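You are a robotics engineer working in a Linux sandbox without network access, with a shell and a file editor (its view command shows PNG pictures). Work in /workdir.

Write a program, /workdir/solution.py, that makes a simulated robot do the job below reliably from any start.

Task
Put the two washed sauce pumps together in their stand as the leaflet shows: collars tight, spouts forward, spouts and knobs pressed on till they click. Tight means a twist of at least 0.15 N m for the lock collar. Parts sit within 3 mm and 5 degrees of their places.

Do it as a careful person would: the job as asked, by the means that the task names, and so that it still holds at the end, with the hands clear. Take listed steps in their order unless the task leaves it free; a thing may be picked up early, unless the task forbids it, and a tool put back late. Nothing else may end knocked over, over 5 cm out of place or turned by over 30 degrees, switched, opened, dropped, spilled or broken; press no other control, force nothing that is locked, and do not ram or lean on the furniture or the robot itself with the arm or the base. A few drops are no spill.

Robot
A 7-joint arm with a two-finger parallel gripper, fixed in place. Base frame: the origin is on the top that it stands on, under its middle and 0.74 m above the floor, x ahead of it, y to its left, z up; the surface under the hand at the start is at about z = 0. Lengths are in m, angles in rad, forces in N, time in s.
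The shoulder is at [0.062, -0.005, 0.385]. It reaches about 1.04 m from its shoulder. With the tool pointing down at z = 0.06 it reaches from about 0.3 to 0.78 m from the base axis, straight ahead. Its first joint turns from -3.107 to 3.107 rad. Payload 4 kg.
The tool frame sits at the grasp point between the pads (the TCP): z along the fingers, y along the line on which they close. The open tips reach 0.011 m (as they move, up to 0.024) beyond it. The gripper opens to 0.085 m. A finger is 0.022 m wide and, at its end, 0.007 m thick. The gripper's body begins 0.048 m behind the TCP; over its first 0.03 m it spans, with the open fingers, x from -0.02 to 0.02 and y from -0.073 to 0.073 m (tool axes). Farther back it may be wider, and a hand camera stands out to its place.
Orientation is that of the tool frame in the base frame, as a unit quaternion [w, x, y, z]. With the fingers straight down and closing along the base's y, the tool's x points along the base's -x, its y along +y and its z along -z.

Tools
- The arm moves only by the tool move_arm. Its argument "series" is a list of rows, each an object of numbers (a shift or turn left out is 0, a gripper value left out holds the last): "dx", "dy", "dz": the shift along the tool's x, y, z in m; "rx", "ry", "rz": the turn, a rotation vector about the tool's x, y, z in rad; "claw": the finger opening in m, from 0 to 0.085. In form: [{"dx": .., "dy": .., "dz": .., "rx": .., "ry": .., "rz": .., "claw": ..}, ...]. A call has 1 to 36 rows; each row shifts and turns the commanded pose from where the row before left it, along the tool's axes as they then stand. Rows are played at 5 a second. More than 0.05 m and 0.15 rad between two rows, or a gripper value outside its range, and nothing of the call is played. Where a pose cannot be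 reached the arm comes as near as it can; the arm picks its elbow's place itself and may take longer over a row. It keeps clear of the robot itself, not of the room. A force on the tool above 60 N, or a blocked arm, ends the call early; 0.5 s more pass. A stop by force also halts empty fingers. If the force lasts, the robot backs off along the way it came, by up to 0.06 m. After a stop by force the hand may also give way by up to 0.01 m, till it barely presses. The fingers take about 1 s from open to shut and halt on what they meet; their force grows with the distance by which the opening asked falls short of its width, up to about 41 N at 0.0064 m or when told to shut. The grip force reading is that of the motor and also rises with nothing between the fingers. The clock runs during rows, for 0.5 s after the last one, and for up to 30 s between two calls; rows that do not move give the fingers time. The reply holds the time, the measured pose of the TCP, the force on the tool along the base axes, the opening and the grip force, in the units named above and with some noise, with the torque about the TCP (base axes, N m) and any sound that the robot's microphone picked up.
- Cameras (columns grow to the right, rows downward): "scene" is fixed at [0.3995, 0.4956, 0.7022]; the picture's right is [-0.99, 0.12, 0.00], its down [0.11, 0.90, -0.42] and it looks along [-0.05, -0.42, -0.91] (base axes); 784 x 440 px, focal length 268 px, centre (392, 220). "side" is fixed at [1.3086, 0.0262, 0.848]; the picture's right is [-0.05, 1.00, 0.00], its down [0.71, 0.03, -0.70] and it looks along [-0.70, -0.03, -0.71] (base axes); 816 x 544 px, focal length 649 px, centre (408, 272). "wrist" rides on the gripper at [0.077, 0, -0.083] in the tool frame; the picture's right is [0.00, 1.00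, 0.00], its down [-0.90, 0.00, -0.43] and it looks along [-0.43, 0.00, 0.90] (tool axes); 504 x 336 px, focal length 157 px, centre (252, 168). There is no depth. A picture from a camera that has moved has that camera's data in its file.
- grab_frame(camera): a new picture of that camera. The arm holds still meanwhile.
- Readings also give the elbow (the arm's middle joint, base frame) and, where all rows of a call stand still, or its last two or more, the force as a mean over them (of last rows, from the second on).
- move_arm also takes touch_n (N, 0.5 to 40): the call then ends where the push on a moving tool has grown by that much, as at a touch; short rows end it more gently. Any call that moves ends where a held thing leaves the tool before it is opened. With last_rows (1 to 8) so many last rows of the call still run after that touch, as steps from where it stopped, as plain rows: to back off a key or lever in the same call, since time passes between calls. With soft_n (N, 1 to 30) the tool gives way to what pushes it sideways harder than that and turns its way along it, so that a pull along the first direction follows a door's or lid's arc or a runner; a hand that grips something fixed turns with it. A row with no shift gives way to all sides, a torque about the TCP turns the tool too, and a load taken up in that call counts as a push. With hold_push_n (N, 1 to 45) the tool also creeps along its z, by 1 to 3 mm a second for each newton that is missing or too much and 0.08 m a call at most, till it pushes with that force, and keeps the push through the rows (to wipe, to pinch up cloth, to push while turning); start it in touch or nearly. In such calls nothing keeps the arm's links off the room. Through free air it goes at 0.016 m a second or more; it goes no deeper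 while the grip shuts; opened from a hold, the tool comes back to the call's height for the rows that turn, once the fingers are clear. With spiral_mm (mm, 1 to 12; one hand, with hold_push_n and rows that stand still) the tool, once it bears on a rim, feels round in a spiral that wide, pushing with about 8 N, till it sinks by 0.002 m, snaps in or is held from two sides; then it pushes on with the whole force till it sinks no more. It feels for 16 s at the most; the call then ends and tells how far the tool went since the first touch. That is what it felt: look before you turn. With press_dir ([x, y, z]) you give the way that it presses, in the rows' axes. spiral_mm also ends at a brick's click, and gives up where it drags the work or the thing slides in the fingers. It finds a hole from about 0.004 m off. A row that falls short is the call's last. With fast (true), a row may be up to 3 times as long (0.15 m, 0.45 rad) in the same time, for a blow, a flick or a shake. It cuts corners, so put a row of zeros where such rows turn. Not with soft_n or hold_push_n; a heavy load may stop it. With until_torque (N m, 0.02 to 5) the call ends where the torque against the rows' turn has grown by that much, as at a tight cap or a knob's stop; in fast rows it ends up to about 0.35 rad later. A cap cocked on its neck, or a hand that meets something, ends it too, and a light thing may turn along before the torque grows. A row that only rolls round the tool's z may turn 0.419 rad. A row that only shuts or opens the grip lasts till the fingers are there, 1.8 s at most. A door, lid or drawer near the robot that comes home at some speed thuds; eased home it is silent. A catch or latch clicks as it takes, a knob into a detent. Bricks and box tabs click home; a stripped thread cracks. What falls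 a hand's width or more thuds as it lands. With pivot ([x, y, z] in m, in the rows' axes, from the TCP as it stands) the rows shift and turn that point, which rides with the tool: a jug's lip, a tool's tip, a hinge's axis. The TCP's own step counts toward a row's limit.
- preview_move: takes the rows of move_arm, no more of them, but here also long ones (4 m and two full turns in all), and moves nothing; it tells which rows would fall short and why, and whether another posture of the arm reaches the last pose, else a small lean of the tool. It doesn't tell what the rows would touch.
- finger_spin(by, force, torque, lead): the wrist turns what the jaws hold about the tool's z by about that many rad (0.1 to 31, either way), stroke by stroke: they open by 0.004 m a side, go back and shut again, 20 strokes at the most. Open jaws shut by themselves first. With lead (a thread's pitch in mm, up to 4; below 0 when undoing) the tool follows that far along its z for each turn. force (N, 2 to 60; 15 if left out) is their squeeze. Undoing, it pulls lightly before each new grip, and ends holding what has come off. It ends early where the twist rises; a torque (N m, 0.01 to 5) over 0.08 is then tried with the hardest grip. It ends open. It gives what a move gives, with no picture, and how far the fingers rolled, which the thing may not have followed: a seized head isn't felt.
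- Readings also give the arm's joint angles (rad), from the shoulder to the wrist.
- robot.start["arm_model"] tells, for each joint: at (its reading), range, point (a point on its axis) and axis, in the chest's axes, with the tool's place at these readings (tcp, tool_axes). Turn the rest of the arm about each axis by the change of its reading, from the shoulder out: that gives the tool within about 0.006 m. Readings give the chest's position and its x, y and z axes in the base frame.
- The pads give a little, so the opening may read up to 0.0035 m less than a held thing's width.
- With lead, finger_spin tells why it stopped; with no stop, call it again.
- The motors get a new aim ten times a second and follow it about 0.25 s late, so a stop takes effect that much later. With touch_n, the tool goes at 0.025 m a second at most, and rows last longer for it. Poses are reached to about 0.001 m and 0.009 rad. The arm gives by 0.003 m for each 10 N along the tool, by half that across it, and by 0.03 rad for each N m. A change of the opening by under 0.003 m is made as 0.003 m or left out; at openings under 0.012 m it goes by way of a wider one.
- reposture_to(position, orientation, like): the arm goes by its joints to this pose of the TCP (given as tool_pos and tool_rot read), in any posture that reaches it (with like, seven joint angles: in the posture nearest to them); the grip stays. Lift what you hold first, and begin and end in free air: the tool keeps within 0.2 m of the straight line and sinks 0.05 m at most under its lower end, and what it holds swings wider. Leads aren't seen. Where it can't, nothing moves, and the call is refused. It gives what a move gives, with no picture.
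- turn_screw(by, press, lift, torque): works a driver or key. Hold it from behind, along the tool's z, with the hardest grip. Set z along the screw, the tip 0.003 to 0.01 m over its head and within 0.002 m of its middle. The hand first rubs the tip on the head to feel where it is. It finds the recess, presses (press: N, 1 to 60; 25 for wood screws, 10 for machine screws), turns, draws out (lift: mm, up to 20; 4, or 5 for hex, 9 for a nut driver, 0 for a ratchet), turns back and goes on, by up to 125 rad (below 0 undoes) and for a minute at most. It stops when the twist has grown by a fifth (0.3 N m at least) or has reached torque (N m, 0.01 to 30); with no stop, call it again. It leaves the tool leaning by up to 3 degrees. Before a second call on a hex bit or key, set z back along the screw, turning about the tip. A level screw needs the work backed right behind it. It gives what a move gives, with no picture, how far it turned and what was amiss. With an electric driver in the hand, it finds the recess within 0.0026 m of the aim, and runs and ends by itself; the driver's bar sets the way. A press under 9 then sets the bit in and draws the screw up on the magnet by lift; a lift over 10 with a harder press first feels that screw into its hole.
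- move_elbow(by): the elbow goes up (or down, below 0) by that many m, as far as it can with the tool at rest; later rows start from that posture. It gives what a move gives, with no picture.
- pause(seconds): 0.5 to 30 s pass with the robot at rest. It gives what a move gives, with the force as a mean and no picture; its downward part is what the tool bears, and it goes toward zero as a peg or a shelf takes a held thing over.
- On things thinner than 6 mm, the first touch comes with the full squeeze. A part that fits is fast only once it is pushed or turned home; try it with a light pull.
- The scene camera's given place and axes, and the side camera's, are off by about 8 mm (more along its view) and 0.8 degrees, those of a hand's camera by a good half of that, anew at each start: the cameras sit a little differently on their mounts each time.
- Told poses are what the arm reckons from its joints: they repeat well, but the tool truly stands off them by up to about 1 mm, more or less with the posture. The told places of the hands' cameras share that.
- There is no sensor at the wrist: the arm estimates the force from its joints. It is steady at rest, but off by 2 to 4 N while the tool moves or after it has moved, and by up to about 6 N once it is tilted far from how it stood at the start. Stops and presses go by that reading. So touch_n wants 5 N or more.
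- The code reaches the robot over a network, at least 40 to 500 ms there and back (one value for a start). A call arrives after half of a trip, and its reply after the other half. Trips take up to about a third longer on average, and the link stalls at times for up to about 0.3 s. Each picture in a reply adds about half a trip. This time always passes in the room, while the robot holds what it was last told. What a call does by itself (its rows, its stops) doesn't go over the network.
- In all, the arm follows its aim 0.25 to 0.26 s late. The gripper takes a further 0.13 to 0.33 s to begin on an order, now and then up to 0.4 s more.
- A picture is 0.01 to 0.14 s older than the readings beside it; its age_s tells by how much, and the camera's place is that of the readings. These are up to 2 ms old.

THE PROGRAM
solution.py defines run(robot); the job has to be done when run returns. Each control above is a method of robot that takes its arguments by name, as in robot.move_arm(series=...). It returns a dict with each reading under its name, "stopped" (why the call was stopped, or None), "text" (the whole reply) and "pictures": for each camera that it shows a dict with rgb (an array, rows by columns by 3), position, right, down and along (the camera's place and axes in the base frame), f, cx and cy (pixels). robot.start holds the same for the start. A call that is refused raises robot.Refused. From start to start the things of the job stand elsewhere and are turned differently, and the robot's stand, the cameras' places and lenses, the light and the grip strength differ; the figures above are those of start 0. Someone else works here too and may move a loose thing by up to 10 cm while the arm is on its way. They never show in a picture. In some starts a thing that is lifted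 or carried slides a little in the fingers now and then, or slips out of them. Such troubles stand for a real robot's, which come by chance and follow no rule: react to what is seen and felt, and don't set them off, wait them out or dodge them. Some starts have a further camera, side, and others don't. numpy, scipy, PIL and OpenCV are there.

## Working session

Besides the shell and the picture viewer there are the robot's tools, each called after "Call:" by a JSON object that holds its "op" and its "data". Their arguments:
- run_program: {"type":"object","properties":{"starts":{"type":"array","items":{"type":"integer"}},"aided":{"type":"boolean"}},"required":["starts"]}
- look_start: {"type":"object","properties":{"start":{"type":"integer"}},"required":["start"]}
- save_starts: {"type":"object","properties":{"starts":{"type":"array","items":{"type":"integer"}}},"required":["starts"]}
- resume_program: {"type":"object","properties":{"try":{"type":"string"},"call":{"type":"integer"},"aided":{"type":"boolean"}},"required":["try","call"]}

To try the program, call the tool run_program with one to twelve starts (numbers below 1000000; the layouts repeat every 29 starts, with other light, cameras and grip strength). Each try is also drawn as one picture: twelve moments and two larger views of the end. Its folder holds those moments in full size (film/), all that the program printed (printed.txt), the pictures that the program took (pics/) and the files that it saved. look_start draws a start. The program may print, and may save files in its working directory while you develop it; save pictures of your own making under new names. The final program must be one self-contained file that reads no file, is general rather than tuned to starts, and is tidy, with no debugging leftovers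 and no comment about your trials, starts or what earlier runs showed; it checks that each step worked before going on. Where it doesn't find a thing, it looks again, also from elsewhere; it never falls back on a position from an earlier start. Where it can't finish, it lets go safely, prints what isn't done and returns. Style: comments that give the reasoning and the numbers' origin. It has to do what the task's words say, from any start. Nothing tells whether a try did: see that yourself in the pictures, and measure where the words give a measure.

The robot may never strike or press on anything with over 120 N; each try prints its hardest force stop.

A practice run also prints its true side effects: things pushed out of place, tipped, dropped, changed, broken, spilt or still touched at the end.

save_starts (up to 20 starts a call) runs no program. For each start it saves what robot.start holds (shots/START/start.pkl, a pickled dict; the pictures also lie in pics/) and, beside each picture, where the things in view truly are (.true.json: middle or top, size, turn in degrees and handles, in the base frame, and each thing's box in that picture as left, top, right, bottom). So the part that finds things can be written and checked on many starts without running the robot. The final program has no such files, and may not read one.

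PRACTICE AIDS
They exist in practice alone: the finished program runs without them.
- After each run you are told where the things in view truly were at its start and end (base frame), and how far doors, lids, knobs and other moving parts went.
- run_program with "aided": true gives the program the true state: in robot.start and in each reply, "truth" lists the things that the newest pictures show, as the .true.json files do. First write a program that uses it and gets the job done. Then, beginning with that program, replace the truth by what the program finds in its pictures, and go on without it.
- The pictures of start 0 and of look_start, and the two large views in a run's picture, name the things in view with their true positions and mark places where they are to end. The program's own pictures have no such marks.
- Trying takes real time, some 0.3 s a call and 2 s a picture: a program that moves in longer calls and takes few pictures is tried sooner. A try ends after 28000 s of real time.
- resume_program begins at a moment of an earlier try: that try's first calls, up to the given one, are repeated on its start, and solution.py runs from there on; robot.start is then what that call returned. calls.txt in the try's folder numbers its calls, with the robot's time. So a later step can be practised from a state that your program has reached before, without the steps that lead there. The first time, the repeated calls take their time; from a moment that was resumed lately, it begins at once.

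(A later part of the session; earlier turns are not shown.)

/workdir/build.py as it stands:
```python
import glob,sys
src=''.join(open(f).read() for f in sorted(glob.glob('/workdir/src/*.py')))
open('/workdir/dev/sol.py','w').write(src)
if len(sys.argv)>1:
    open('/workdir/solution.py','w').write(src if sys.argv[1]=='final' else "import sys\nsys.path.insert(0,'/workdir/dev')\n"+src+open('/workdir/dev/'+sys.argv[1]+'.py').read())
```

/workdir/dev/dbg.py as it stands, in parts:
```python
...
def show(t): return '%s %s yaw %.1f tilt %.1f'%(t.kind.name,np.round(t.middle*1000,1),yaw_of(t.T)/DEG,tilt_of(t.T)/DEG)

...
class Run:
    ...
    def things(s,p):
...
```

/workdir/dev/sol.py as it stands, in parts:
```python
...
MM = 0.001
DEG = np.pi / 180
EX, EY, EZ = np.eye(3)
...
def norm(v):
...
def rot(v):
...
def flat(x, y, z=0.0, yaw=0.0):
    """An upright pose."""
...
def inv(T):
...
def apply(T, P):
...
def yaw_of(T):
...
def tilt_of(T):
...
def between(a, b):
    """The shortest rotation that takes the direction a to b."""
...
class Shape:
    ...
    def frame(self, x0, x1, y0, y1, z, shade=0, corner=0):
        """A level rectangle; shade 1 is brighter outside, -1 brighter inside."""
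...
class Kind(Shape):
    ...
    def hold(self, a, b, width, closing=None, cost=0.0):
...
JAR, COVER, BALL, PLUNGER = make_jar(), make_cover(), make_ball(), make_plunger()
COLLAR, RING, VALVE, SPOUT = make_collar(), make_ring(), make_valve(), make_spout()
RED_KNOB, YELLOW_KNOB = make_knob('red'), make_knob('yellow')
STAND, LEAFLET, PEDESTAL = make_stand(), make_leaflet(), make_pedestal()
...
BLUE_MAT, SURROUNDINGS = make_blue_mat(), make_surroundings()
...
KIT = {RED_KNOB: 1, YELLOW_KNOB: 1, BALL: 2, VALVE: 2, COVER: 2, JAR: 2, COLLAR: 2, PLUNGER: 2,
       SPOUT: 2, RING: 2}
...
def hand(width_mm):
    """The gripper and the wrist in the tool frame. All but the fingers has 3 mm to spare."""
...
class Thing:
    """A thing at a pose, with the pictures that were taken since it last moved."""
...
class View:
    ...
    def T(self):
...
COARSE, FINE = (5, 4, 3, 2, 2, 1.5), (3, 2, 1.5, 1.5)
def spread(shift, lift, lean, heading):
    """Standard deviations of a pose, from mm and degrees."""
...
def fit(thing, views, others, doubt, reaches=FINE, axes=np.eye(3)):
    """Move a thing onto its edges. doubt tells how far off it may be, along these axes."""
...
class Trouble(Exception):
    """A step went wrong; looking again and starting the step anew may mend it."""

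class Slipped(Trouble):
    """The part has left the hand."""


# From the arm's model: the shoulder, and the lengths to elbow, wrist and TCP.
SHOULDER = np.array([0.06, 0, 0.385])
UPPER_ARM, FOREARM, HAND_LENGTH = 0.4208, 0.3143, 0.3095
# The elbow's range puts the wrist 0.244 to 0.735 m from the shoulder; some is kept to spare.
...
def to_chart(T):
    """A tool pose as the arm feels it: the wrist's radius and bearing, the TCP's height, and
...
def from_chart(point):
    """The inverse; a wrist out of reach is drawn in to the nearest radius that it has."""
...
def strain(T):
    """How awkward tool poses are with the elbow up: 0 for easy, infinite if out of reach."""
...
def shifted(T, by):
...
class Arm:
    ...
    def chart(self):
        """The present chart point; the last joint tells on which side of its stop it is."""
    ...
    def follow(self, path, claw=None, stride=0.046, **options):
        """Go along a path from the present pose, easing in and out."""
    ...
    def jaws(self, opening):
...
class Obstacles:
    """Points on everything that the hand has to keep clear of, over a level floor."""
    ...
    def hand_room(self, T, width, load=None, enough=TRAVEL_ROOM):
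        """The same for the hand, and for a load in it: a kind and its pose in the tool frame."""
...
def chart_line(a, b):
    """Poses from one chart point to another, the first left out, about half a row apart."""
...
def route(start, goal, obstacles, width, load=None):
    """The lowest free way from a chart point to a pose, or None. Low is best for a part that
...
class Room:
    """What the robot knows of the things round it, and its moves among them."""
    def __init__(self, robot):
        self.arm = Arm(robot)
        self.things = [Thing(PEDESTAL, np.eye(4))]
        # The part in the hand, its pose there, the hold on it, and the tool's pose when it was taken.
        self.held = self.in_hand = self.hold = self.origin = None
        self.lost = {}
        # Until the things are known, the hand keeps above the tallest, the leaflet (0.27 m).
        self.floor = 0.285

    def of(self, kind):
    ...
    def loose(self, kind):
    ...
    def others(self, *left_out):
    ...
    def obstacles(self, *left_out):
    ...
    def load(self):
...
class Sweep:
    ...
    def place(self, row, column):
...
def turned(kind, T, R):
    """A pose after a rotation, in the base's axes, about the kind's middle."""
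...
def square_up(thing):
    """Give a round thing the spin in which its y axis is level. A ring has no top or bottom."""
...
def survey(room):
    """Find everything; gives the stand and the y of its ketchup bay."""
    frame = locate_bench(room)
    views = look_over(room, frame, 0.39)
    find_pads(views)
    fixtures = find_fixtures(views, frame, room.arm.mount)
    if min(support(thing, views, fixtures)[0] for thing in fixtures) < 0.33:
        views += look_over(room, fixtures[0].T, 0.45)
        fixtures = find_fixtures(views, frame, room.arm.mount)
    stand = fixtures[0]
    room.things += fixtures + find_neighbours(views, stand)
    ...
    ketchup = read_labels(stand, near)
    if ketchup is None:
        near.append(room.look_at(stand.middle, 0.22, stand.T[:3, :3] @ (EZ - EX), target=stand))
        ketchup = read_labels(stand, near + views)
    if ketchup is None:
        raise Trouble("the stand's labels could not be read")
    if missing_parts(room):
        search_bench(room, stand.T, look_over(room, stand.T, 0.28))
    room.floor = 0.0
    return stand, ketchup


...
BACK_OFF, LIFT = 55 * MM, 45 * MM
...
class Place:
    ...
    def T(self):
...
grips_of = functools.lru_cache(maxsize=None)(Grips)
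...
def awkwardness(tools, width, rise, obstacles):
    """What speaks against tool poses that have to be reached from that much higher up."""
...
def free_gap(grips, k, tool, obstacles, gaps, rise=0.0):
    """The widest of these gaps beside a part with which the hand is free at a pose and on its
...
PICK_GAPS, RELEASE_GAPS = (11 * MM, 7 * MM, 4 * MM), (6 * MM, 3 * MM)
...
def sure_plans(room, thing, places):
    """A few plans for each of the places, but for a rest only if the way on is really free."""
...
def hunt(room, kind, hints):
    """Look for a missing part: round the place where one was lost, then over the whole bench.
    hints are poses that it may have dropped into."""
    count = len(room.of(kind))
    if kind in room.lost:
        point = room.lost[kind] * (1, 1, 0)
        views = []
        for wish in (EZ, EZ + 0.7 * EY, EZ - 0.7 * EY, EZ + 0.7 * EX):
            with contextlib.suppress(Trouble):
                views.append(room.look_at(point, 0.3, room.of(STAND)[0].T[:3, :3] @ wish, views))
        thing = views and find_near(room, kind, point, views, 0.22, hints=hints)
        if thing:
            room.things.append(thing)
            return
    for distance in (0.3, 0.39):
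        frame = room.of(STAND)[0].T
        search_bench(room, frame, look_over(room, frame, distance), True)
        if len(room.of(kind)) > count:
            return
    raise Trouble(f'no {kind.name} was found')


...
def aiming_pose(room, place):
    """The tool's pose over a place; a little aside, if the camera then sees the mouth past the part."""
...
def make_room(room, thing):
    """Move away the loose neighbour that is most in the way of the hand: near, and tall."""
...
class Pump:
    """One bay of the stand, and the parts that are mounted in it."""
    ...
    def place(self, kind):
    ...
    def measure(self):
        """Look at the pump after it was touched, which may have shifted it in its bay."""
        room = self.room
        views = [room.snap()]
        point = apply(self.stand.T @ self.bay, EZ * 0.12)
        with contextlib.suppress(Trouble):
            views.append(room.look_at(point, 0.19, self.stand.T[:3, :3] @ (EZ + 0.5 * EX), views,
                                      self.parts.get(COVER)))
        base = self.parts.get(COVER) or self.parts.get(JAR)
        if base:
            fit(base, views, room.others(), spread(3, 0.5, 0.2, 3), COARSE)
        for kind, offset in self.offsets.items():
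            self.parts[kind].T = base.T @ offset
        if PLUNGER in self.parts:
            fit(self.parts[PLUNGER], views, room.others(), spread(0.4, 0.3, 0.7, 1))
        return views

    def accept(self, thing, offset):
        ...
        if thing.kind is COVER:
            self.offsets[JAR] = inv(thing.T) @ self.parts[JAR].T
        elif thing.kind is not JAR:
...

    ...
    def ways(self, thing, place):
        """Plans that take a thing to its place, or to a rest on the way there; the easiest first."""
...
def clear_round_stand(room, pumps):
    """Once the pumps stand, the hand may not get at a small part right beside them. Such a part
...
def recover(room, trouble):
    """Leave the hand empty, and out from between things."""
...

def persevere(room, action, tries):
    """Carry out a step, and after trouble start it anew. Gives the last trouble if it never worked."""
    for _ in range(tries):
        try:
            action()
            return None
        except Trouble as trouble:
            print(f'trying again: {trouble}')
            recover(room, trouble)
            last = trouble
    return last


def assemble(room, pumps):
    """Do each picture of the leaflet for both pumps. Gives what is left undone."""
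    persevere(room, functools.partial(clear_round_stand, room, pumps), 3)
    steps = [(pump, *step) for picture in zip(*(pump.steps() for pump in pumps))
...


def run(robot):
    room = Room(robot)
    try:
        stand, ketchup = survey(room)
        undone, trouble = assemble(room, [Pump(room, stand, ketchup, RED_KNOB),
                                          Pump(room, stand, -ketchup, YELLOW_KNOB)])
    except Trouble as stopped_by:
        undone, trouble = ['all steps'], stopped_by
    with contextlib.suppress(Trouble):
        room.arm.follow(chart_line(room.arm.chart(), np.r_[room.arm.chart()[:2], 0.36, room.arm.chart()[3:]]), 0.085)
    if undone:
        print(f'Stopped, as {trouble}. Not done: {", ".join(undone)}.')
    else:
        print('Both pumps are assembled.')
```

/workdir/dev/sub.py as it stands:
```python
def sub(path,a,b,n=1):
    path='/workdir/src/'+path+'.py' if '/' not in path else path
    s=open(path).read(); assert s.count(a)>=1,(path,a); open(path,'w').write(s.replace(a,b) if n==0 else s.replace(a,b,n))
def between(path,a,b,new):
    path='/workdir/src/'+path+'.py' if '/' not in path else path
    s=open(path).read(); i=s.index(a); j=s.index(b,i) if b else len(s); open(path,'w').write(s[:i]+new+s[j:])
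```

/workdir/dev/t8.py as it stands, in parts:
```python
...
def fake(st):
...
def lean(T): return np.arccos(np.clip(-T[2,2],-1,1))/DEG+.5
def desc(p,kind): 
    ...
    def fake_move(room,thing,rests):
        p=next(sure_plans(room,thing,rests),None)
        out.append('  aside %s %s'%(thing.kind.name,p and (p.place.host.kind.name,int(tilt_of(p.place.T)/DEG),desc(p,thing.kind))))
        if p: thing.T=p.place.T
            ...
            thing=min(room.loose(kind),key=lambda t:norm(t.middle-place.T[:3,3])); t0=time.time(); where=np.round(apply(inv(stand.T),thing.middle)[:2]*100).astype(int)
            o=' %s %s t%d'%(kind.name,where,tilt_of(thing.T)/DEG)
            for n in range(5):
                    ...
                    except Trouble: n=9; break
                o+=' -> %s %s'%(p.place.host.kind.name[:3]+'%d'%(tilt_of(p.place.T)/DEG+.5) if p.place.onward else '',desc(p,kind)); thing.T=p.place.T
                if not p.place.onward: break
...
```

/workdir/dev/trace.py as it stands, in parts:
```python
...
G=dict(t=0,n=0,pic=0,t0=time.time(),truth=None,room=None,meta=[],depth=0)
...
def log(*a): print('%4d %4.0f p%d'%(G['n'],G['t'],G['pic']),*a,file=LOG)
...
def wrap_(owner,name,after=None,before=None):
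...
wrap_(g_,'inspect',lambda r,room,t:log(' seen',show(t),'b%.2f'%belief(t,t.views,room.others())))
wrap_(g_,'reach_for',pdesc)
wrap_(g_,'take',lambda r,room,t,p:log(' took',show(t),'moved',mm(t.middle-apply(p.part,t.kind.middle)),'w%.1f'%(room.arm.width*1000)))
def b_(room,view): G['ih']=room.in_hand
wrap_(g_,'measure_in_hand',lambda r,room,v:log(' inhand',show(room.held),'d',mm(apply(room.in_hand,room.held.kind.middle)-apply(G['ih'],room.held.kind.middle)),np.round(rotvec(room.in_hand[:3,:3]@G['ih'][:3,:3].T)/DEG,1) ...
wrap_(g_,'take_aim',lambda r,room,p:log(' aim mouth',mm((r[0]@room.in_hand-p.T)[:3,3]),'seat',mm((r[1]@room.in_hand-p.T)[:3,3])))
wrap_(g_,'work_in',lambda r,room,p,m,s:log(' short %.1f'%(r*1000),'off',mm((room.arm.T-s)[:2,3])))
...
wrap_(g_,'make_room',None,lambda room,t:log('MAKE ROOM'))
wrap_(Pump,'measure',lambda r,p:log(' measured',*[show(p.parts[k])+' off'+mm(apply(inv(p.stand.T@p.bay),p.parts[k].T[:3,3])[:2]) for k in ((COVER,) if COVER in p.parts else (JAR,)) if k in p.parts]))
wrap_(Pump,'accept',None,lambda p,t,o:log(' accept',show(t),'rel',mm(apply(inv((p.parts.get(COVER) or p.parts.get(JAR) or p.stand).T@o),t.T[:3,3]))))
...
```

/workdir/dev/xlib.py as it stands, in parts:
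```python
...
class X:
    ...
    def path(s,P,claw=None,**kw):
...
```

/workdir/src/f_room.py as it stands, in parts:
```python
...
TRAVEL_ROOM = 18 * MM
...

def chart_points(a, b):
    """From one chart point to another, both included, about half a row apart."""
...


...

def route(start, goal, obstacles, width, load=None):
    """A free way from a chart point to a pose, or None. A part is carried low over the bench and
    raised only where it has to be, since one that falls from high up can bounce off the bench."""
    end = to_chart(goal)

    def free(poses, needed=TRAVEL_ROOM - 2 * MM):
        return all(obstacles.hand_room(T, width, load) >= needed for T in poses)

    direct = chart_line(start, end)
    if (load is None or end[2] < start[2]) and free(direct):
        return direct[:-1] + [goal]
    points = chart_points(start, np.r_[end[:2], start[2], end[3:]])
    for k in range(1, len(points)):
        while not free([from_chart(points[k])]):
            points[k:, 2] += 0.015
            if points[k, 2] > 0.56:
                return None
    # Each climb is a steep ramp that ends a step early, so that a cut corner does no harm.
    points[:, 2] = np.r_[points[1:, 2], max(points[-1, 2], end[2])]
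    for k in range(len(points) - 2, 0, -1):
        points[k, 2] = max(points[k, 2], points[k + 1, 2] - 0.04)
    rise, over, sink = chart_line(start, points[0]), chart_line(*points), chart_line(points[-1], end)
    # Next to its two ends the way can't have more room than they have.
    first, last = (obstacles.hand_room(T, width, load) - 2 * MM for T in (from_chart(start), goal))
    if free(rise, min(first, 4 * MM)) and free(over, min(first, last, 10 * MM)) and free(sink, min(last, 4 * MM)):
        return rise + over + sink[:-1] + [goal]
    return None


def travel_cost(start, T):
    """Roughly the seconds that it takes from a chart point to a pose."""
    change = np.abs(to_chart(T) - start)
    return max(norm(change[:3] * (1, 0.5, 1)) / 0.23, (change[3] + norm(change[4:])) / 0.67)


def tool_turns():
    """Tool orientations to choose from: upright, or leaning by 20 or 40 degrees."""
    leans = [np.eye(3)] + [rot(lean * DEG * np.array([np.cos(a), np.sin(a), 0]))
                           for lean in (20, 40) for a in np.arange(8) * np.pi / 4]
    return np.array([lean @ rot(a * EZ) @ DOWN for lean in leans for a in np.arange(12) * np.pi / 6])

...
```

```bash
cd /workdir && python3 - <<'EOF'
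import sys; sys.path.insert(0,'/workdir/dev')
from sub import *
sub('e_arm','''class Slipped(Trouble):
    """The part has left the hand."""
''','''class Slipped(Trouble):
    """The part has left the hand."""


class Missing(Trouble):
    """A part was not found anywhere on the bench."""
''')
sub('j_handle',"raise Trouble(f'no {kind.name} was found')","raise Missing(f'no {kind.name} was found')")
sub('k_job','''        base = self.parts.get(COVER) or self.parts.get(JAR)
        if base:
            fit(base, views, room.others(), spread(3, 0.5, 0.2, 3), COARSE)
        for kind, offset in self.offsets.items():
            self.parts[kind].T = base.T @ offset
''','''        if COVER in self.parts:
            fit(self.parts[COVER], views, room.others(), spread(3, 0.5, 0.2, 3), COARSE)
        for kind, offset in self.offsets.items():
            self.parts[kind].T = self.parts[COVER].T @ offset
''')
sub('k_job',"self.offsets[JAR] = inv(thing.T) @ self.parts[JAR].T","self.offsets[JAR] = inv(offset)")
between('k_job','def persevere(','def assemble(','''def persevere(room, action, tries):
    """Carry out a step, and after trouble start it anew. Gives the last trouble if it never worked."""
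    while True:
        try:
            action()
            return None
        except Trouble as trouble:
            recover(room, trouble)
            # A search of the whole bench is thorough; two in vain are enough.
            tries -= 4 if isinstance(trouble, Missing) else 1
            if tries <= 0:
                return trouble
            print(f'Trying again, as {trouble}.')


''')
between('k_job','def run(robot):',None,'''def run(robot):
    room = Room(robot)
    undone, trouble = ['all steps'], persevere(room, functools.partial(survey, room), 3)
    if trouble is None:
        stand = room.of(STAND)[0]
        undone, trouble = assemble(room, [Pump(room, stand, room.ketchup, RED_KNOB),
                                          Pump(room, stand, -room.ketchup, YELLOW_KNOB)])
    # Leave the hand open, and higher than anything on the bench.
    with contextlib.suppress(Trouble):
        here = room.arm.chart()
        room.arm.follow(chart_line(here, np.r_[here[:2], max(here[2], 0.36), here[3:]]))
        room.arm.jaws(0.085)
    if undone:
        print(f'Stopped, as {trouble}. Not done: {", ".join(undone)}.')
    else:
        print('Both pumps are assembled.')
''')
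sub('f_room','''        self.things = [Thing(PEDESTAL, np.eye(4))]
        # The part in the hand''','''        # What the survey finds: the things, and the y of the ketchup bay in the stand's frame.
        self.things, self.ketchup = [], None
        # The part in the hand''')
sub('f_room','''        self.lost = {}
        # Until the things are known, the hand keeps above the tallest, the leaflet (0.27 m).
        self.floor = 0.285
''','''        # Where a part of each kind was last known to be, and a height that the hand keeps above.
        self.lost, self.floor = {}, 0.0
''')
sub('h_survey','''    """Find everything; gives the stand and the y of its ketchup bay."""
''','''    """Find everything, and which bay is for ketchup."""
    # Until the things are known, the hand keeps above the tallest, the leaflet (0.27 m).
    room.things, room.floor = [Thing(PEDESTAL, np.eye(4))], 0.285
''')
sub('h_survey','''    room.floor = 0.0
    return stand, ketchup
''','''    room.ketchup, room.floor = ketchup, 0.0
''')
sub('/workdir/dev/trace.py',"for k in ((COVER,) if COVER in p.parts else (JAR,)) if k in p.parts","for k in (COVER,) if k in p.parts")
sub('/workdir/dev/trace.py',"""wrap_(g_,'reach_for',pdesc)""","""wrap_(g_,'reach_for',pdesc)
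def rdesc(w,start,goal,obs,width,load=None):
    if load and w and G['room'].held: z=[apply(T@load[1],load[0].points)[:,2].min() for T in w]; log(' way',len(w),'foot',[int(1000*z[int(k)]) for k in np.linspace(0,len(z)-1,min(9,len(z)))]) if max(z)>0.2 or len(w)>12 else 0
    if w is None: log(' no way')
wrap_(g_,'route',rdesc)""")
EOF
python3 build.py trace
cat > dev/t20.py <<'EOF'
from t8 import *
import sol
# routes with loads on cached scenes, with the neighbours as obstacles
for st in map(int,sys.argv[1:]):
    room=fake(st); stand=room.things[0]
    room.things+=[Thing(SURROUNDINGS,stand.T),Thing(BLUE_MAT,stand.T@flat(-0.178,-0.539))]
    for t in list(room.things):
        if t.kind in KIT: square_up(t)
        if t.kind is VALVE and any(o.kind is VALVE and norm(o.middle-t.middle)<0.013 for o in room.things[:room.things.index(t)]): room.things.remove(t)
        if t.kind is COLLAR and t.T[2,2]<0: t.T=turned(COLLAR,t.T,rot(np.pi*EX))
    pumps=[Pump(room,stand,-0.0488,RED_KNOB),Pump(room,stand,0.0488,YELLOW_KNOB)]; T0=time.time(); out=[]
    def carry(thing,p):
        room.held,room.in_hand=thing,inv(p.tool)@p.part; room.arm.width=p.hold[2]
        t0=time.time(); goal=aiming_pose(room,p.place); w=route(to_chart(shifted(p.tool,EZ*LIFT)),goal,room.obstacles(),p.hold[2],room.load()); room.held=None
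        if w is None: return ' NOWAY'
        z=[apply(T@room.in_hand,thing.kind.points)[:,2].min() for T in w]; bad=sum(not np.isfinite(strain(T)) for T in w)
        return ' n%d %s%s'%(len(w),[int(100*z[int(k)]) for k in np.linspace(0,len(z)-1,6)],' BAD%d'%bad if bad else '')
    def fake_move(room,thing,rests):
        p=next(sure_plans(room,thing,rests),None)
        out.append('  aside %s %s'%(thing.kind.name,p and (p.place.host.kind.name,int(tilt_of(p.place.T)/DEG),desc(p,thing.kind),carry(thing,p))))
        if p: thing.T=p.place.T
        return bool(p)
    sol.move_aside=fake_move; clear_round_stand(room,pumps)
    for kind0 in (JAR,COVER,BALL,PLUNGER,COLLAR,RING,None,VALVE,SPOUT):
        for pump in pumps:
            kind=kind0 or pump.knob; place=pump.place(kind)
            if not room.loose(kind): out.append('no '+kind.name); continue
            thing=min(room.loose(kind),key=lambda t:norm(t.middle-place.T[:3,3])); t0=time.time(); where=np.round(apply(inv(stand.T),thing.middle)[:2]*100).astype(int)
            o=' %s %s t%d'%(kind.name,where,tilt_of(thing.T)/DEG)
            for n in range(5):
                p=next(pump.ways(thing,place),None)
                if p is None:
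                    o+=' NONE'
                    try: make_room(room,thing); continue
                    except Trouble: n=9; break
                o+=' -> %s %s'%(p.place.host.kind.name[:3]+'%d'%(tilt_of(p.place.T)/DEG+.5) if p.place.onward else '',desc(p,kind))+carry(thing,p); thing.T=p.place.T
                if not p.place.onward: break
            if n or p.cost>6 or 'NOWAY' in o or 'BAD' in o or st==7: out.append(o+' %.0fs'%(time.time()-t0))
            thing.T=place.T; pump.accept(thing,place.offset if kind is not BALL else flat(-0.017,0,0.004))
    print(st,'%.0fs'%(time.time()-T0),'\n   '.join(out),flush=True)
EOF
cd dev && (timeout 560 python3 t20.py 7 3 8 0 1 2 5 > /tmp/o1.txt 2>&1 & timeout 560 python3 t20.py 4 6 9 10 11 12 23 > /tmp/o2.txt 2>&1; wait; cat /tmp/o1.txt /tmp/o2.txt)
```

```text
7 20s  jar [15  0] t0 ->  0.1 h6 1/0 g11/6 n22 [4, 5, 7, 7, 7, 8] 0s
    jar [  5 -38] t5 ->  5.4 h1 26/30 g11/6 n42 [4, 4, 5, 13, 13, 8] 1s
    cover [ -5 -18] t0 ->  0.0 h0 1/0 g11/6 n12 [6, 6, 10, 14, 14, 15] 1s
    cover [-24 -34] t0 ->  1.3 h0 15/15 g11/6 n38 [4, 4, 5, 14, 16, 15] 0s
    ball [18 26] t0 ->  0.7 h0 0/0 g11/6 n29 [4, 4, 8, 13, 14, 17] 1s
    ball [-12  44] t0 ->  1.1 h0 20/0 g11/6 n37 [4, 7, 8, 8, 13, 17] 0s
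    plunger [-10  17] t1 ->  0.0 h0 2/0 g11/6 n21 [6, 8, 14, 15, 15, 17] 0s
    plunger [-9 22] t2 ->  0.3 h0 12/15 g11/6 n24 [6, 6, 6, 11, 15, 17] 0s
    collar [-1 25] t0 ->  0.0 h0 1/0 g11/6 n28 [5, 5, 11, 18, 20, 22] 0s
    collar [ 6 25] t0 ->  0.0 h0 0/0 g11/6 n20 [5, 5, 7, 12, 19, 22] 0s
    ring [15 21] t0 ->  0.5 h0 0/0 g11/6 n29 [5, 6, 12, 14, 17, 22] 1s
    ring [-7 43] t0 ->  0.6 h0 0/0 g11/6 n36 [4, 5, 5, 10, 17, 22] 0s
    red knob [ 6 32] t1 ->  0.0 h0 2/0 g11/6 n33 [5, 5, 6, 14, 17, 22] 0s
    yellow knob [-5 18] t1 ->  0.0 h0 1/0 g11/6 n21 [5, 8, 9, 15, 21, 22] 0s
    valve [-13  -1] t0 ->  2.6 h0 0/0 g11/6 n24 [6, 15, 19, 22, 22, 16] 5s
    valve [-13   6] t0 ->  2.6 h0 1/0 g11/6 n27 [6, 15, 21, 22, 22, 16] 5s
    spout [-9 34] t1 ->  0.5 h0 16/15 g11/6 n36 [5, 5, 5, 14, 17, 17] 1s
    spout [ 8 44] t105 -> cov0 9.6 h1 46/60 g11/6 n35 [4, 4, 3, 9, 16, 17] ->  0.1 h0 0/0 g11/6 n11 [18, 21, 21, 21, 21, 17] 5s
3 22s   aside valve ('parts mat', 0, '1.5 h0 15/15 g7/6', ' n19 [4, 4, 5, 6, 6, 4]')
    cover [-17 -43] t75 -> jar0 9.7 h1 35/75 g11/6 n68 [4, 5, 6, 5, 5, 4] ->  0.4 h0 15/15 g11/6 n20 [5, 5, 10, 15, 15, 15] 3s
    spout [-2 45] t105 -> cov0 8.8 h1 46/60 g11/6 n44 [4, 3, 3, 11, 20, 17] ->  0.1 h0 0/0 g11/6 n11 [18, 21, 21, 21, 21, 17] 5s
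8 32s  cover [-18 -40] t84 NONE 4s
    valve [14 40] t2 -> par0 1.7 h0 29/30 g11/6 n17 [4, 4, 4, 4, 4, 4] ->  2.5 h0 0/0 g11/6 n25 [5, 5, 11, 15, 15, 16] 8s
   no valve
    spout [-7 40] t106 -> par0 11.5 h1 48/60 g7/6 n52 [4, 4, 3, 4, 5, 5] ->  1.1 h0 0/0 g11/6 n35 [5, 5, 5, 15, 15, 17] 5s
    spout [ 3 43] t106 -> jar106 3.7 h1 18/19 g11/6 n46 [4, 4, 4, 11, 11, 4] -> par0 8.6 h1 46/60 g11/6 n55 [5, 5, 9, 12, 12, 5] ->  0.5 h0 0/0 g11/6 n33 [5, 5, 5, 9, 14, 17] 11s
0 19s  ball [-29  32] t0 ->  1.5 h0 20/0 g11/6 NOWAY 1s
   no valve
    spout [-2 50] t100 -> jar106 12.7 h4 51/44 g4/3 n49 [4, 4, 8, 13, 16, 4] -> par0 7.9 h1 46/60 g11/6 n64 [5, 11, 18, 18, 18, 5] ->  0.3 h0 0/0 g11/6 n41 [5, 5, 5, 7, 15, 17] 11s
1 26s  spout [18 32] t102 -> cov0 12.3 h1 45/60 g7/6 n34 [4, 3, 3, 9, 15, 17] ->  0.0 h0 0/0 g11/6 n7 [16, 16, 16, 16, 16, 17] 7s
    spout [ 1 44] t109 -> cov0 9.7 h1 34/75 g11/6 n49 [4, 4, 3, 12, 22, 17] BAD1 ->  0.0 h0 0/0 g11/6 n7 [16, 16, 16, 16, 16, 17] 6s
2 34s   aside valve ('parts mat', 0, '0.2 h0 0/0 g11/6', ' n18 [6, 9, 9, 9, 9, 4]')
    jar [ 10 -41] t6 ->  9.5 h1 39/45 g11/6 n37 [4, 4, 4, 11, 12, 8] 3s
    jar [ -6 -42] t8 ->  9.2 h1 37/45 g11/6 n53 [4, 7, 13, 13, 13, 8] 2s
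    spout [ 4 37] t104 -> cov0 8.2 h1 44/60 g11/6 n51 [4, 4, 4, 9, 15, 17] ->  0.2 h0 0/0 g11/6 n11 [18, 21, 21, 21, 21, 17] 6s
    spout [-14  46] t104 -> cov0 8.6 h1 45/60 g11/6 n42 [4, 2, 4, 5, 14, 17] ->  0.2 h0 0/0 g11/6 n11 [18, 21, 21, 21, 21, 17] 6s
5 46s  cover [  3 -44] t0 ->  11.4 h1 45/45 g7/6 n36 [4, 6, 7, 11, 16, 15] BAD1 3s
     aside plunger ('parts mat', 0, '0.0 h0 2/0 g11/6', ' n18 [5, 5, 5, 5, 5, 4]')
    ball [-13  22] t0 NONE ->  1.0 h0 0/0 g11/6 n27 [6, 15, 17, 17, 17, 17] 4s
    valve [-21  38] t0 -> par0 1.8 h0 30/30 g11/6 n17 [4, 4, 4, 4, 4, 4] ->  2.5 h0 0/0 g11/6 n23 [5, 5, 6, 11, 14, 16] 8s
    spout [15  6] t107 -> par106 3.1 h1 3/1 g11/6 n16 [4, 4, 4, 4, 4, 4] -> cov0 9.6 h1 46/60 g11/6 n56 [5, 4, 11, 21, 23, 17] ->  0.1 h0 0/0 g11/6 n11 [18, 21, 21, 21, 21, 17] 13s
    spout [14 48] t105 -> cov0 9.3 h1 48/60 g11/6 n32 [4, 3, 3, 8, 14, 17] ->  0.5 h0 15/15 g11/6 n13 [18, 21, 21, 21, 21, 17] 7s
4 23s  ring [-9 33] t0 ->  6.3 h0 45/45 g11/6 n68 [5, 8, 8, 11, 17, 22] 1s
    valve [16 37] t89 -> par0 8.0 h0 60/30 g11/6 n24 [4, 4, 3, 3, 3, 4] ->  2.5 h0 0/0 g11/6 n23 [5, 5, 5, 11, 14, 16] 6s
    spout [ 4 46] t103 -> cov0 9.0 h1 44/60 g11/6 n40 [4, 2, 3, 5, 13, 17] ->  0.5 h0 15/15 g11/6 n13 [18, 21, 21, 21, 21, 17] 5s
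6 28s   aside valve ('jar mat', 90, '0.8 h0 0/0 g11/6', ' n18 [5, 7, 7, 7, 7, 4]')
    valve [  3 -16] t90 -> jar90 1.5 h0 0/15 g11/6 n14 [5, 5, 4, 4, 4, 4] -> par0 6.4 h0 60/30 g11/6 n41 [5, 10, 14, 16, 16, 4] ->  2.5 h0 0/0 g11/6 n29 [5, 5, 5, 13, 17, 16] 12s
    spout [10 43] t103 -> cov0 9.7 h1 43/60 g11/6 n35 [4, 3, 3, 6, 15, 17] ->  0.1 h0 0/0 g11/6 n11 [18, 21, 21, 21, 21, 17] 5s
9 19s  jar [  5 -42] t0 -> jar0 10.8 h2 60/60 g11/6 n34 [4, 3, 3, 3, 3, 4] ->  2.4 h6 30/30 g11/6 n28 [5, 8, 12, 13, 13, 8] 2s
    spout [-13  43] t110 -> cov0 9.8 h1 36/75 g11/6 n40 [4, 4, 5, 13, 22, 17] ->  0.0 h0 0/0 g11/6 n5 [16, 16, 16, 16, 17, 17] 5s
10 18s  ring [-16  14] t89 ->  6.3 h0 30/60 g11/6 n55 [4, 5, 10, 17, 22, 22] 2s
   no valve
    spout [-11  43] t107 -> jar106 3.4 h1 11/14 g11/6 n50 [6, 10, 9, 9, 9, 4] -> par0 10.8 h1 61/45 g11/6 n86 [5, 15, 15, 15, 15, 5] ->  0.4 h0 15/15 g11/6 n22 [5, 5, 7, 14, 19, 17] 10s
11 32s  cover [ 15 -36] t0 ->  10.0 h1 45/45 g7/6 n40 [5, 6, 8, 13, 16, 15] 3s
    spout [-5 36] t104 -> jar106 4.0 h1 18/16 g11/6 n59 [4, 4, 4, 4, 4, 4] -> par0 10.8 h1 61/45 g11/6 n82 [5, 9, 9, 9, 9, 5] ->  0.4 h0 15/15 g11/6 n30 [5, 5, 11, 21, 23, 17] 13s
    spout [-29  24] t106 -> cov0 9.2 h1 48/60 g11/6 n35 [4, 3, 6, 19, 24, 17] ->  0.5 h0 15/15 g11/6 n13 [18, 21, 21, 21, 21, 17] 6s
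12 22s  cover [-27 -29] t80 ->  6.3 h1 50/30 g7/6 NOWAY 0s
    valve [ 3 12] t89 -> par90 2.2 h0 16/15 g11/6 n32 [4, 4, 4, 4, 4, 4] -> par0 8.0 h0 60/30 g11/6 n43 [5, 4, 4, 3, 4, 4] ->  2.5 h0 0/0 g11/6 n28 [5, 5, 5, 13, 17, 16] 11s
   no spout
23 48s  ball [-24  32] t0 ->  1.2 h0 20/0 g11/6 NOWAY 1s
    valve [13 41] t0 -> jar0 1.9 h0 30/30 g11/6 n41 [4, 4, 4, 4, 4, 4] ->  2.5 h0 0/0 g11/6 n26 [5, 5, 9, 12, 14, 16] 14s
    spout [-3 48] t105 -> jar106 4.2 h1 22/19 g11/6 n45 [4, 4, 7, 8, 8, 4] -> par0 8.6 h1 46/60 g11/6 n97 [5, 4, 13, 16, 17, 5] ->  0.0 h0 0/0 g11/6 n32 [5, 5, 6, 16, 21, 17] 12s
    spout [12 49] t107 -> jar106 8.4 h1 35/31 g4/6 n46 [4, 4, 5, 17, 17, 4] -> par0 8.7 h1 46/60 g11/6 n107 [5, 5, 19, 21, 21, 5] ->  0.0 h0 0/0 g11/6 n25 [5, 5, 5, 10, 15, 17] 13s
```

```bash
cd /workdir/dev && cat > t21.py <<'EOF'
from t8 import *
import sol
def setup(st):
    room=fake(st); stand=room.things[0]
    room.things+=[Thing(SURROUNDINGS,stand.T),Thing(BLUE_MAT,stand.T@flat(-0.178,-0.539))]
    for t in list(room.things):
        if t.kind in KIT: square_up(t)
    pumps=[Pump(room,stand,-0.0488,RED_KNOB),Pump(room,stand,0.0488,YELLOW_KNOB)]
    return room,stand,pumps
def upto(room,pumps,last,n=1):
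    for kind0 in (JAR,COVER,BALL,PLUNGER,COLLAR,RING,None,VALVE,SPOUT):
        for i,pump in enumerate(pumps):
            kind=kind0 or pump.knob; place=pump.place(kind)
            thing=min(room.loose(kind),key=lambda t:norm(t.middle-place.T[:3,3]))
            if kind is last and i==n: return pump,thing,place
            thing.T=place.T; pump.accept(thing,place.offset if kind is not BALL else flat(-0.017,0,0.004))
def culprit(room,T,w,load,left=None):
    r=[(Obstacles([t]).hand_room(T,w,load),t.kind.name) for t in room.others(left)]
    return '%.0f %s'%(min(r)[0]*1000,min(r)[1])
if __name__=='__main__':
  for st,kind in ((0,BALL),(12,COVER),(23,BALL)):
    room,stand,pumps=setup(st); pump,thing,place=upto(room,pumps,kind)
    p=next(pump.ways(thing,place)); print(st,desc(p,kind),np.round(apply(inv(stand.T),thing.middle)*100),np.round(thing.middle*100),'base',np.round(apply(inv(stand.T),np.zeros(3))*100))
    room.held,room.in_hand=thing,inv(p.tool)@p.part; room.arm.width=p.hold[2]
    goal=aiming_pose(room,p.place); a,b=to_chart(shifted(p.tool,EZ*LIFT)),to_chart(goal); print(np.round(a,2),np.round(b,2))
    print('rise',[culprit(room,from_chart(a+np.r_[0,0,h,0,0,0]),p.hold[2],room.load()) for h in np.arange(0,0.4,0.03)])
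    for h in (a[2],0.15,0.25,0.35,0.45): print('over %.2f'%h,[culprit(room,from_chart(np.r_[q[:2],h,q[3:]]),p.hold[2],room.load()) for q in np.linspace(a,b,10)])
EOF
python3 t21.py
```

```text
0 1.5 h0 20/0 g11/6 [-29.  32.   1.] [51. 45.  1.] base [-33. -36.   0.]
[ 0.67  0.94  0.07  4.3  -0.32  0.14] [0.45 0.15 0.2  1.94 0.   0.  ]
rise ['9 leaflet', '-3 leaflet', '-14 leaflet', '-13 leaflet', '-8 leaflet', '3 leaflet', '18 ball', '18 ball', '18 ball', '18 ball', '18 ball', '18 ball', '18 ball', '18 ball']
over 0.07 ['9 leaflet', '-19 leaflet', '-12 leaflet', '12 leaflet', '-20 plunger', '-13 plunger', '-23 plunger', '-11 plunger', '-18 cover', '-19 cover']
over 0.15 ['-15 leaflet', '-5 leaflet', '18 ball', '18 ball', '3 plunger', '-2 plunger', '2 plunger', '17 cover', '-1 cover', '-3 cover']
over 0.25 ['18 ball', '18 ball', '18 ball', '18 ball', '18 ball', '18 ball', '18 ball', '18 ball', '18 ball', '18 ball']
over 0.35 ['18 ball', '18 ball', '18 ball', '18 ball', '18 ball', '18 ball', '18 ball', '18 ball', '18 ball', '18 ball']
over 0.45 ['18 ball', '18 ball', '18 ball', '18 ball', '18 ball', '18 ball', '18 ball', '18 ball', '18 ball', '18 ball']
12 6.3 h1 50/30 g7/6 [-27. -29.   2.] [ 60. -43.   2.] base [-39.  44.   0.]
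[ 0.66 -1.12  0.09  4.82  0.87  0.07] [ 0.61 -0.22  0.27  2.57  0.28  0.44]
rise ['18 ball', '16 leaflet', '3 leaflet', '2 leaflet', '-0 leaflet', '2 leaflet', '8 leaflet', '18 ball', '18 ball', '18 ball', '18 ball', '18 ball', '18 ball', '18 ball']
over 0.09 ['18 ball', '-5 leaflet', '-27 leaflet', '-34 leaflet', '-7 jar mat', '-10 ball', '-20 ball', '-26 ball', '-29 ball', '-28 ball']
over 0.15 ['3 leaflet', '-22 leaflet', '-26 leaflet', '5 leaflet', '18 ball', '7 cover', '-16 jar', '-16 cover', '-13 stand', '1 jar']
over 0.25 ['4 leaflet', '18 ball', '13 leaflet', '18 ball', '18 ball', '18 ball', '5 cover', '-2 cover', '14 jar', '17 jar']
over 0.35 ['18 ball', '18 ball', '18 ball', '18 ball', '18 ball', '18 ball', '18 ball', '18 ball', '18 ball', '18 ball']
over 0.45 ['18 ball', '18 ball', '18 ball', '18 ball', '18 ball', '18 ball', '18 ball', '18 ball', '18 ball', '18 ball']
23 1.9 h0 20/0 g11/6 [ 7. 42.  1.] [ 73. -46.   1.] base [-38. -31.   0.]
[ 0.7  -0.61  0.07  3.23  0.03 -0.35] [ 0.48 -0.9   0.2   2.2   0.    0.  ]
rise ['18 ball', '18 ball', '18 ball', '18 ball', '18 ball', '18 ball', '18 ball', '18 ball', '18 ball', '18 ball', '18 ball', '18 ball', '18 ball', '18 ball']
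over 0.07 ['18 ball', '18 ball', '11 red knob', '18 ball', '18 ball', '18 ball', '6 cover', '-9 cover', '-20 cover', '-19 cover']
over 0.15 ['18 ball', '18 ball', '18 ball', '18 ball', '18 ball', '18 ball', '18 ball', '18 ball', '2 cover', '-3 cover']
over 0.25 ['18 ball', '18 ball', '18 ball', '18 ball', '18 ball', '18 ball', '18 ball', '18 ball', '18 ball', '18 ball']
over 0.35 ['18 ball', '18 ball', '18 ball', '18 ball', '18 ball', '18 ball', '18 ball', '18 ball', '18 ball', '18 ball']
over 0.45 ['18 ball', '18 ball', '18 ball', '18 ball', '18 ball', '18 ball', '18 ball', '18 ball', '18 ball', '18 ball']
```

```bash
cd /workdir/dev && ls ../shots/8 ../shots/8/pics && python3 - <<'EOF'
from t21 import *
room,stand,pumps=setup(8)
print('base',np.round(apply(inv(stand.T),np.zeros(3))*100), yaw_of(stand.T)/DEG)
for t in room.things: print(show(t),np.round(apply(inv(stand.T),t.middle)*100))
import pickle
W=pickle.load(open('W.pkl','rb'))
for s in range(29):
    w=W[s]; print(s,np.round(w,2) if np.ndim(w)==1 else w, end=' | ')
EOF
```

```text
../shots/8:
pics
start.pkl

../shots/8/pics:
000_scene.json
000_scene.png
000_scene.true.json
000_side.json
000_side.png
000_side.true.json
000_wrist.json
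000_wrist.png
000_wrist.true.json
base [-38. -31.   0.] -45.06040995872327
stand [491.2 -52.9  23.8] yaw -45.1 tilt 0.0 [0. 0. 2.]
parts mat [675.  117.1  17.5] yaw -45.0 tilt 0.0 [ 1. 25.  2.]
jar mat [ 319.1 -265.7   20.5] yaw -42.7 tilt 0.0 [  3. -27.   2.]
leaflet [356.8 174.1 133.2] yaw -48.9 tilt 58.8 [-26.   7.  13.]
pedestal [  0.   42.5 350. ] yaw 0.0 tilt 0.0 [-41. -28.  35.]
red knob [762.8 127.8  21.1] yaw 22.2 tilt 1.9 [ 6. 32.  2.]
yellow knob [616.4  76.1  20.9] yaw -100.3 tilt 0.8 [-0. 18.  2.]
ball [ 633.5 -112.8    8. ] yaw -180.0 tilt 0.0 [14.  6.  1.]
ball [908.6 113.    7.9] yaw -180.0 tilt 0.0 [18. 41.  1.]
valve [870.  130.3  11. ] yaw -48.8 tilt 2.1 [14. 40.  1.]
valve [873.4 129.    6.4] yaw -22.7 tilt 90.0 [14. 40.  1.]
cover [ 391.7 -186.4   63. ] yaw -35.6 tilt 0.1 [  2. -16.   6.]
cover [  82.4 -206.5   20.7] yaw -84.4 tilt 84.5 [-18. -40.   2.]
jar [ 400.9 -387.    61.3] yaw 56.1 tilt 0.6 [ 17. -30.   6.]
jar [ 492.5 -237.7   58.5] yaw 46.8 tilt 6.3 [ 13. -13.   6.]
collar [662.5  40.1  16.3] yaw -6.7 tilt 1.0 [ 6. 19.  2.]
collar [664.6 131.4  16.6] yaw 123.1 tilt 178.9 [-1. 25.  2.]
plunger [582.7 173.9  73.8] yaw 87.1 tilt 1.3 [-10.  22.   7.]
plunger [540.8 131.4  74.1] yaw 85.7 tilt 2.2 [-10.  17.   7.]
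spout [721.5 277.3  13.2] yaw -140.1 tilt 106.0 [-7. 40.  1.]
spout [816.2 228.6  11. ] yaw 85.2 tilt 106.3 [ 3. 43.  1.]
ring [ 566.  -168.1    7.9] yaw 49.4 tilt 0.0 [13. -3.  1.]
ring [452.6  93.6   8. ] yaw -55.0 tilt 0.0 [-13.   8.   1.]
surroundings [328.7 109.9 140. ] yaw -45.1 tilt 0.0 [-23.   0.  14.]
blue mat [ -16.1 -307.7   17.5] yaw -45.1 tilt 0.0 [-18. -54.   2.]
0 [[ 0.70710678  0.70710678  0.          0.49264288]
 [-0.70710678  0.70710678  0.          0.01646416]
 [ 0.          0.          1.          0.        ]
 [ 0.          0.          0.          1.        ]] | 1 [[ 0.70710678 -0.70710678  0.          0.54953584]
 [ 0.70710678  0.70710678  0.         -0.00185712]
 [ 0.          0.          1.          0.        ]
 [ 0.          0.          0.          1.        ]] | 2 [[ 1.     0.     0.     0.387]
 [ 0.     1.     0.    -0.39 ]
 [ 0.     0.     1.     0.   ]
 [ 0.     0.     0.     1.   ]] | 3 [[ 0.70710678 -0.70710678  0.          0.54953584]
 [ 0.70710678  0.70710678  0.         -0.00185712]
 [ 0.          0.          1.          0.        ]
 [ 0.          0.          0.          1.        ]] | 4 [[ 0.70710678 -0.70710678  0.          0.51403584]
 [ 0.70710678  0.70710678  0.         -0.03735712]
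 [ 0.          0.          1.          0.        ]
 [ 0.          0.          0.          1.        ]] | 5 [[ 0.70710678 -0.70710678  0.          0.58453584]
 [ 0.70710678  0.70710678  0.         -0.03735712]
 [ 0.          0.          1.          0.        ]
 [ 0.          0.          0.          1.        ]] | 6 [[ 0.65605903 -0.75470958  0.          0.56843816]
 [ 0.75470958  0.65605903  0.         -0.00070877]
 [ 0.          0.          1.          0.        ]
 [ 0.          0.          0.          1.        ]] | 7 [[ 0.70710678 -0.70710678  0.          0.54953584]
 [ 0.70710678  0.70710678  0.         -0.00235712]
 [ 0.          0.          1.          0.        ]
 [ 0.          0.          0.          1.        ]] | 8 [[ 0.70710678  0.70710678  0.          0.49264288]
 [-0.70710678  0.70710678  0.         -0.05453584]
 [ 0.          0.          1.          0.        ]
 [ 0.          0.          0.          1.        ]] | 9 [[ 0.70710678 -0.70710678  0.          0.62003584]
 [ 0.70710678  0.70710678  0.         -0.00185712]
 [ 0.          0.          1.          0.        ]
 [ 0.          0.          0.          1.        ]] | 10 [[ 0.70710678 -0.70710678  0.          0.54953584]
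 [ 0.70710678  0.70710678  0.         -0.00185712]
 [ 0.          0.          1.          0.        ]
 [ 0.          0.          0.          1.        ]] | 11 [[ 0.70710678 -0.70710678  0.          0.54953584]
 [ 0.70710678  0.70710678  0.         -0.00185712]
 [ 0.          0.          1.          0.        ]
 [ 0.          0.          0.          1.        ]] | 12 [[ 0.70710678 -0.70710678  0.          0.58453584]
 [ 0.70710678  0.70710678  0.         -0.03735712]
 [ 0.          0.          1.          0.        ]
 [ 0.          0.          0.          1.        ]] | 13 [[ 0.69465837 -0.7193398   0.          0.53023213]
 [ 0.7193398   0.69465837  0.         -0.06022441]
 [ 0.          0.          1.          0.        ]
 [ 0.          0.          0.          1.        ]] | 14 [[ 1.     0.     0.     0.337]
 [ 0.     1.     0.    -0.34 ]
 [ 0.     0.     1.     0.   ]
 [ 0.     0.     0.     1.   ]] | 15 [[ 0.70710678 -0.70710678  0.          0.54953584]
 [ 0.70710678  0.70710678  0.         -0.00185712]
 [ 0.          0.          1.          0.        ]
 [ 0.          0.          0.          1.        ]] | 16 [[ 0.70710678 -0.70710678  0.          0.54953584]
 [ 0.70710678  0.70710678  0.         -0.00235712]
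 [ 0.          0.          1.          0.        ]
 [ 0.          0.          0.          1.        ]] | 17 [[ 0.70710678 -0.70710678  0.          0.54953584]
 [ 0.70710678  0.70710678  0.         -0.00185712]
 [ 0.          0.          1.          0.        ]
 [ 0.          0.          0.          1.        ]] | 18 [[ 0.70710678 -0.70710678  0.          0.58453584]
 [ 0.70710678  0.70710678  0.         -0.03735712]
 [ 0.          0.          1.          0.        ]
 [ 0.          0.          0.          1.        ]] | 19 [[ 0.70710678 -0.70710678  0.          0.54953584]
 [ 0.70710678  0.70710678  0.         -0.00185712]
 [ 0.          0.          1.          0.        ]
 [ 0.          0.          0.          1.        ]] | 20 [[ 0.70710678 -0.70710678  0.          0.51403584]
 [ 0.70710678  0.70710678  0.          0.03364288]
 [ 0.          0.          1.          0.        ]
 [ 0.          0.          0.          1.        ]] | 21 [[ 0.70710678 -0.70710678  0.          0.47353584]
 [ 0.70710678  0.70710678  0.         -0.01035712]
 [ 0.          0.          1.          0.        ]
 [ 0.          0.          0.          1.        ]] | 22 [[ 0.70710678 -0.70710678  0.          0.51403584]
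 [ 0.70710678  0.70710678  0.          0.03314288]
 [ 0.          0.          1.          0.        ]
 [ 0.          0.          0.          1.        ]] | 23 [[-0.     1.     0.     0.31 ]
 [-1.    -0.     0.    -0.387]
 [ 0.     0.     1.     0.   ]
 [ 0.     0.     0.     1.   ]] | 24 [[ 0.70710678 -0.70710678  0.          0.54953584]
 [ 0.70710678  0.70710678  0.         -0.00185712]
 [ 0.          0.          1.          0.        ]
 [ 0.          0.          0.          1.        ]] | 25 [[ 0.70710678 -0.70710678  0.          0.54953584]
 [ 0.70710678  0.70710678  0.          0.06864288]
 [ 0.          0.          1.          0.        ]
 [ 0.          0.          0.          1.        ]] | 26 [[ 0.70710678 -0.70710678  0.          0.54953584]
 [ 0.70710678  0.70710678  0.         -0.00235712]
 [ 0.          0.          1.          0.        ]
 [ 0.          0.          0.          1.        ]] | 27 [[ 0.70710678 -0.70710678  0.          0.54953584]
 [ 0.70710678  0.70710678  0.         -0.00235712]
 [ 0.          0.          1.          0.        ]
 [ 0.          0.          0.          1.        ]] | 28 [[ 0.70710678 -0.70710678  0.          0.51403584]
 [ 0.70710678  0.70710678  0.         -0.03735712]
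 [ 0.          0.          1.          0.        ]
 [ 0.          0.          0.          1.        ]] | 
```

Call:
{"op": "look_start", "data": {"start": 8}}

```text
t: 0.0
tool_pos: [0.594, -0.105, 0.2598]
tool_rot: [0.001, -0.001, 1.0, -0.001]
force: [0.0, 0.0, 0.0]
torque: [0.0, 0.0, 0.0]
gripper_width: 0.0851
gripper_force: 0.0
joint angles: [0.237, 0.778, 0.813, 1.388, -0.574, 1.216, -2.513]
elbow: [0.352, 0.0632, 0.6808]
chest position: [0.0, 0.0001, 0.3848]
chest axes: [[1.0, 0.0002, 0.0], [-0.0002, 1.0, 0.0], [0.0, 0.0, 1.0]]
pictures: runs/025_start8/pics/000_scene.png, runs/025_start8/pics/000_wrist.png, runs/025_start8/pics/000_side.png
```

View /workdir/runs/025_start8/pics/000_side.png

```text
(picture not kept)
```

```bash
cd /workdir && python3 - <<'EOF'
import sys; sys.path.insert(0,'/workdir/dev')
from sub import *
between('f_room','def route(start','def travel_cost(','''def route(start, goal, obstacles, width, load=None):
    """A free way from a chart point to a pose, or None. A part is carried low over the bench and
    raised only where it has to be, since one that falls from high up can bounce off the bench."""
    end = to_chart(goal)

    def free(poses, needed=TRAVEL_ROOM - 2 * MM):
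        return all(obstacles.hand_room(T, width, load) >= needed for T in poses)

    def way_out(point):
        """A spot at or beside a point from which the hand can go straight up; under the leaning
        leaflet it can't. Next to the point itself the way can't have more room than that has."""
        needed = min(obstacles.hand_room(from_chart(point), width, load) - 2 * MM, 4 * MM)
        for reach, angle in [(0, 0), *itertools.product((0.03, 0.06, 0.1), np.arange(8) * np.pi / 4)]:
            spot = point + np.r_[reach * np.cos(angle), reach * np.sin(angle) / point[0], np.zeros(4)]
            if free(chart_line(point, spot, at_height(spot, max(spot[2], 0.33))), needed):
                return spot
        return None

    direct = chart_line(start, end)
    if (load is None or end[2] < start[2]) and free(direct):
        return direct[:-1] + [goal]
    first, last = way_out(start), way_out(end)
    if first is None or last is None:
        return None
    points = chart_points(first, at_height(last, first[2]))
    for k in range(1, len(points)):
        while not free([from_chart(points[k])]):
            points[k:, 2] += 0.015
            if points[k, 2] > 0.56:
                return None
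    # Each climb is a steep ramp that ends a step early, so that a cut corner does no harm.
    points[:, 2] = np.r_[points[1:, 2], max(points[-1, 2], last[2])]
    for k in range(len(points) - 2, -1, -1):
        points[k, 2] = max(points[k, 2], points[k + 1, 2] - 0.04)
    # The ramps may lead under something that overhangs; then the way goes over at its full height.
    for over in (points, [at_height(first, points[-1, 2]), points[-1]], [at_height(p, 0.42) for p in (first, last)]):
        if free(chart_line(*over)[:-1], 10 * MM):
            return chart_line(start, first, *over, last, end)[:-1] + [goal]
    return None


''')
sub('f_room','''def chart_points(a, b):''','''def at_height(point, height):
    return np.r_[point[:2], height, point[3:]]


def chart_points(a, b):''')
sub('k_job','np.r_[here[:2], max(here[2], 0.36), here[3:]]','at_height(here, max(here[2], 0.36))')
EOF
python3 build.py trace; cd dev; python3 - <<'EOF'
from t21 import *
for withmat in (0,1):
    room,stand,pumps=setup(8)
    if not withmat: room.things.pop()
    pump,thing,place=upto(room,pumps,COVER)
    for p in itertools.islice(pump.ways(thing,place),4):
        print(withmat,p.place.host.kind.name,int(tilt_of(p.place.T)/DEG),desc(p,COVER),np.round(p.tool[:3,2],2),np.round(p.tool[:3,3]*1000))
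    grips=grips_of(COVER); obs=room.obstacles(thing)
    picks=thing.T@grips.T; c=awkwardness(picks[None],grips.width,LIFT,obs)[0]
    ok=[k for k in np.nonzero(np.isfinite(c))[0] if grips.room(k,0.6*MM)>=0]
    free=[k for k in ok if free_gap(grips,k,picks[k],obs,PICK_GAPS,LIFT) is not None]
    print(len(c),np.isfinite(c).sum(),len(ok),len(free))
    from collections import Counter
    print(Counter((round(grips.width[k]*1000,1),int(lean(picks[k])/10)*10) for k in free))
print(np.round(thing.T,3))
EOF
```

```text
0 jar mat 0 7.3 h1 39/60 g11/6 [ 0.36  0.52 -0.78] [  20. -206.   39.]
0 jar mat 0 7.9 h1 39/60 g4/6 [ 0.36  0.52 -0.78] [  21. -205.   38.]
0 jar mat 0 7.3 h1 39/60 g11/6 [ 0.36  0.52 -0.78] [  20. -206.   39.]
0 jar mat 0 7.9 h1 39/60 g4/6 [ 0.36  0.52 -0.78] [  21. -205.   38.]
21476 496 40 4
Counter({(np.float64(32.8), 30): 4})
21476 458 36 0
Counter()
[[ 0.132  0.1   -0.986  0.137]
 [-0.99  -0.026 -0.135 -0.199]
 [-0.039  0.995  0.096  0.015]
 [ 0.     0.     0.     1.   ]]
```

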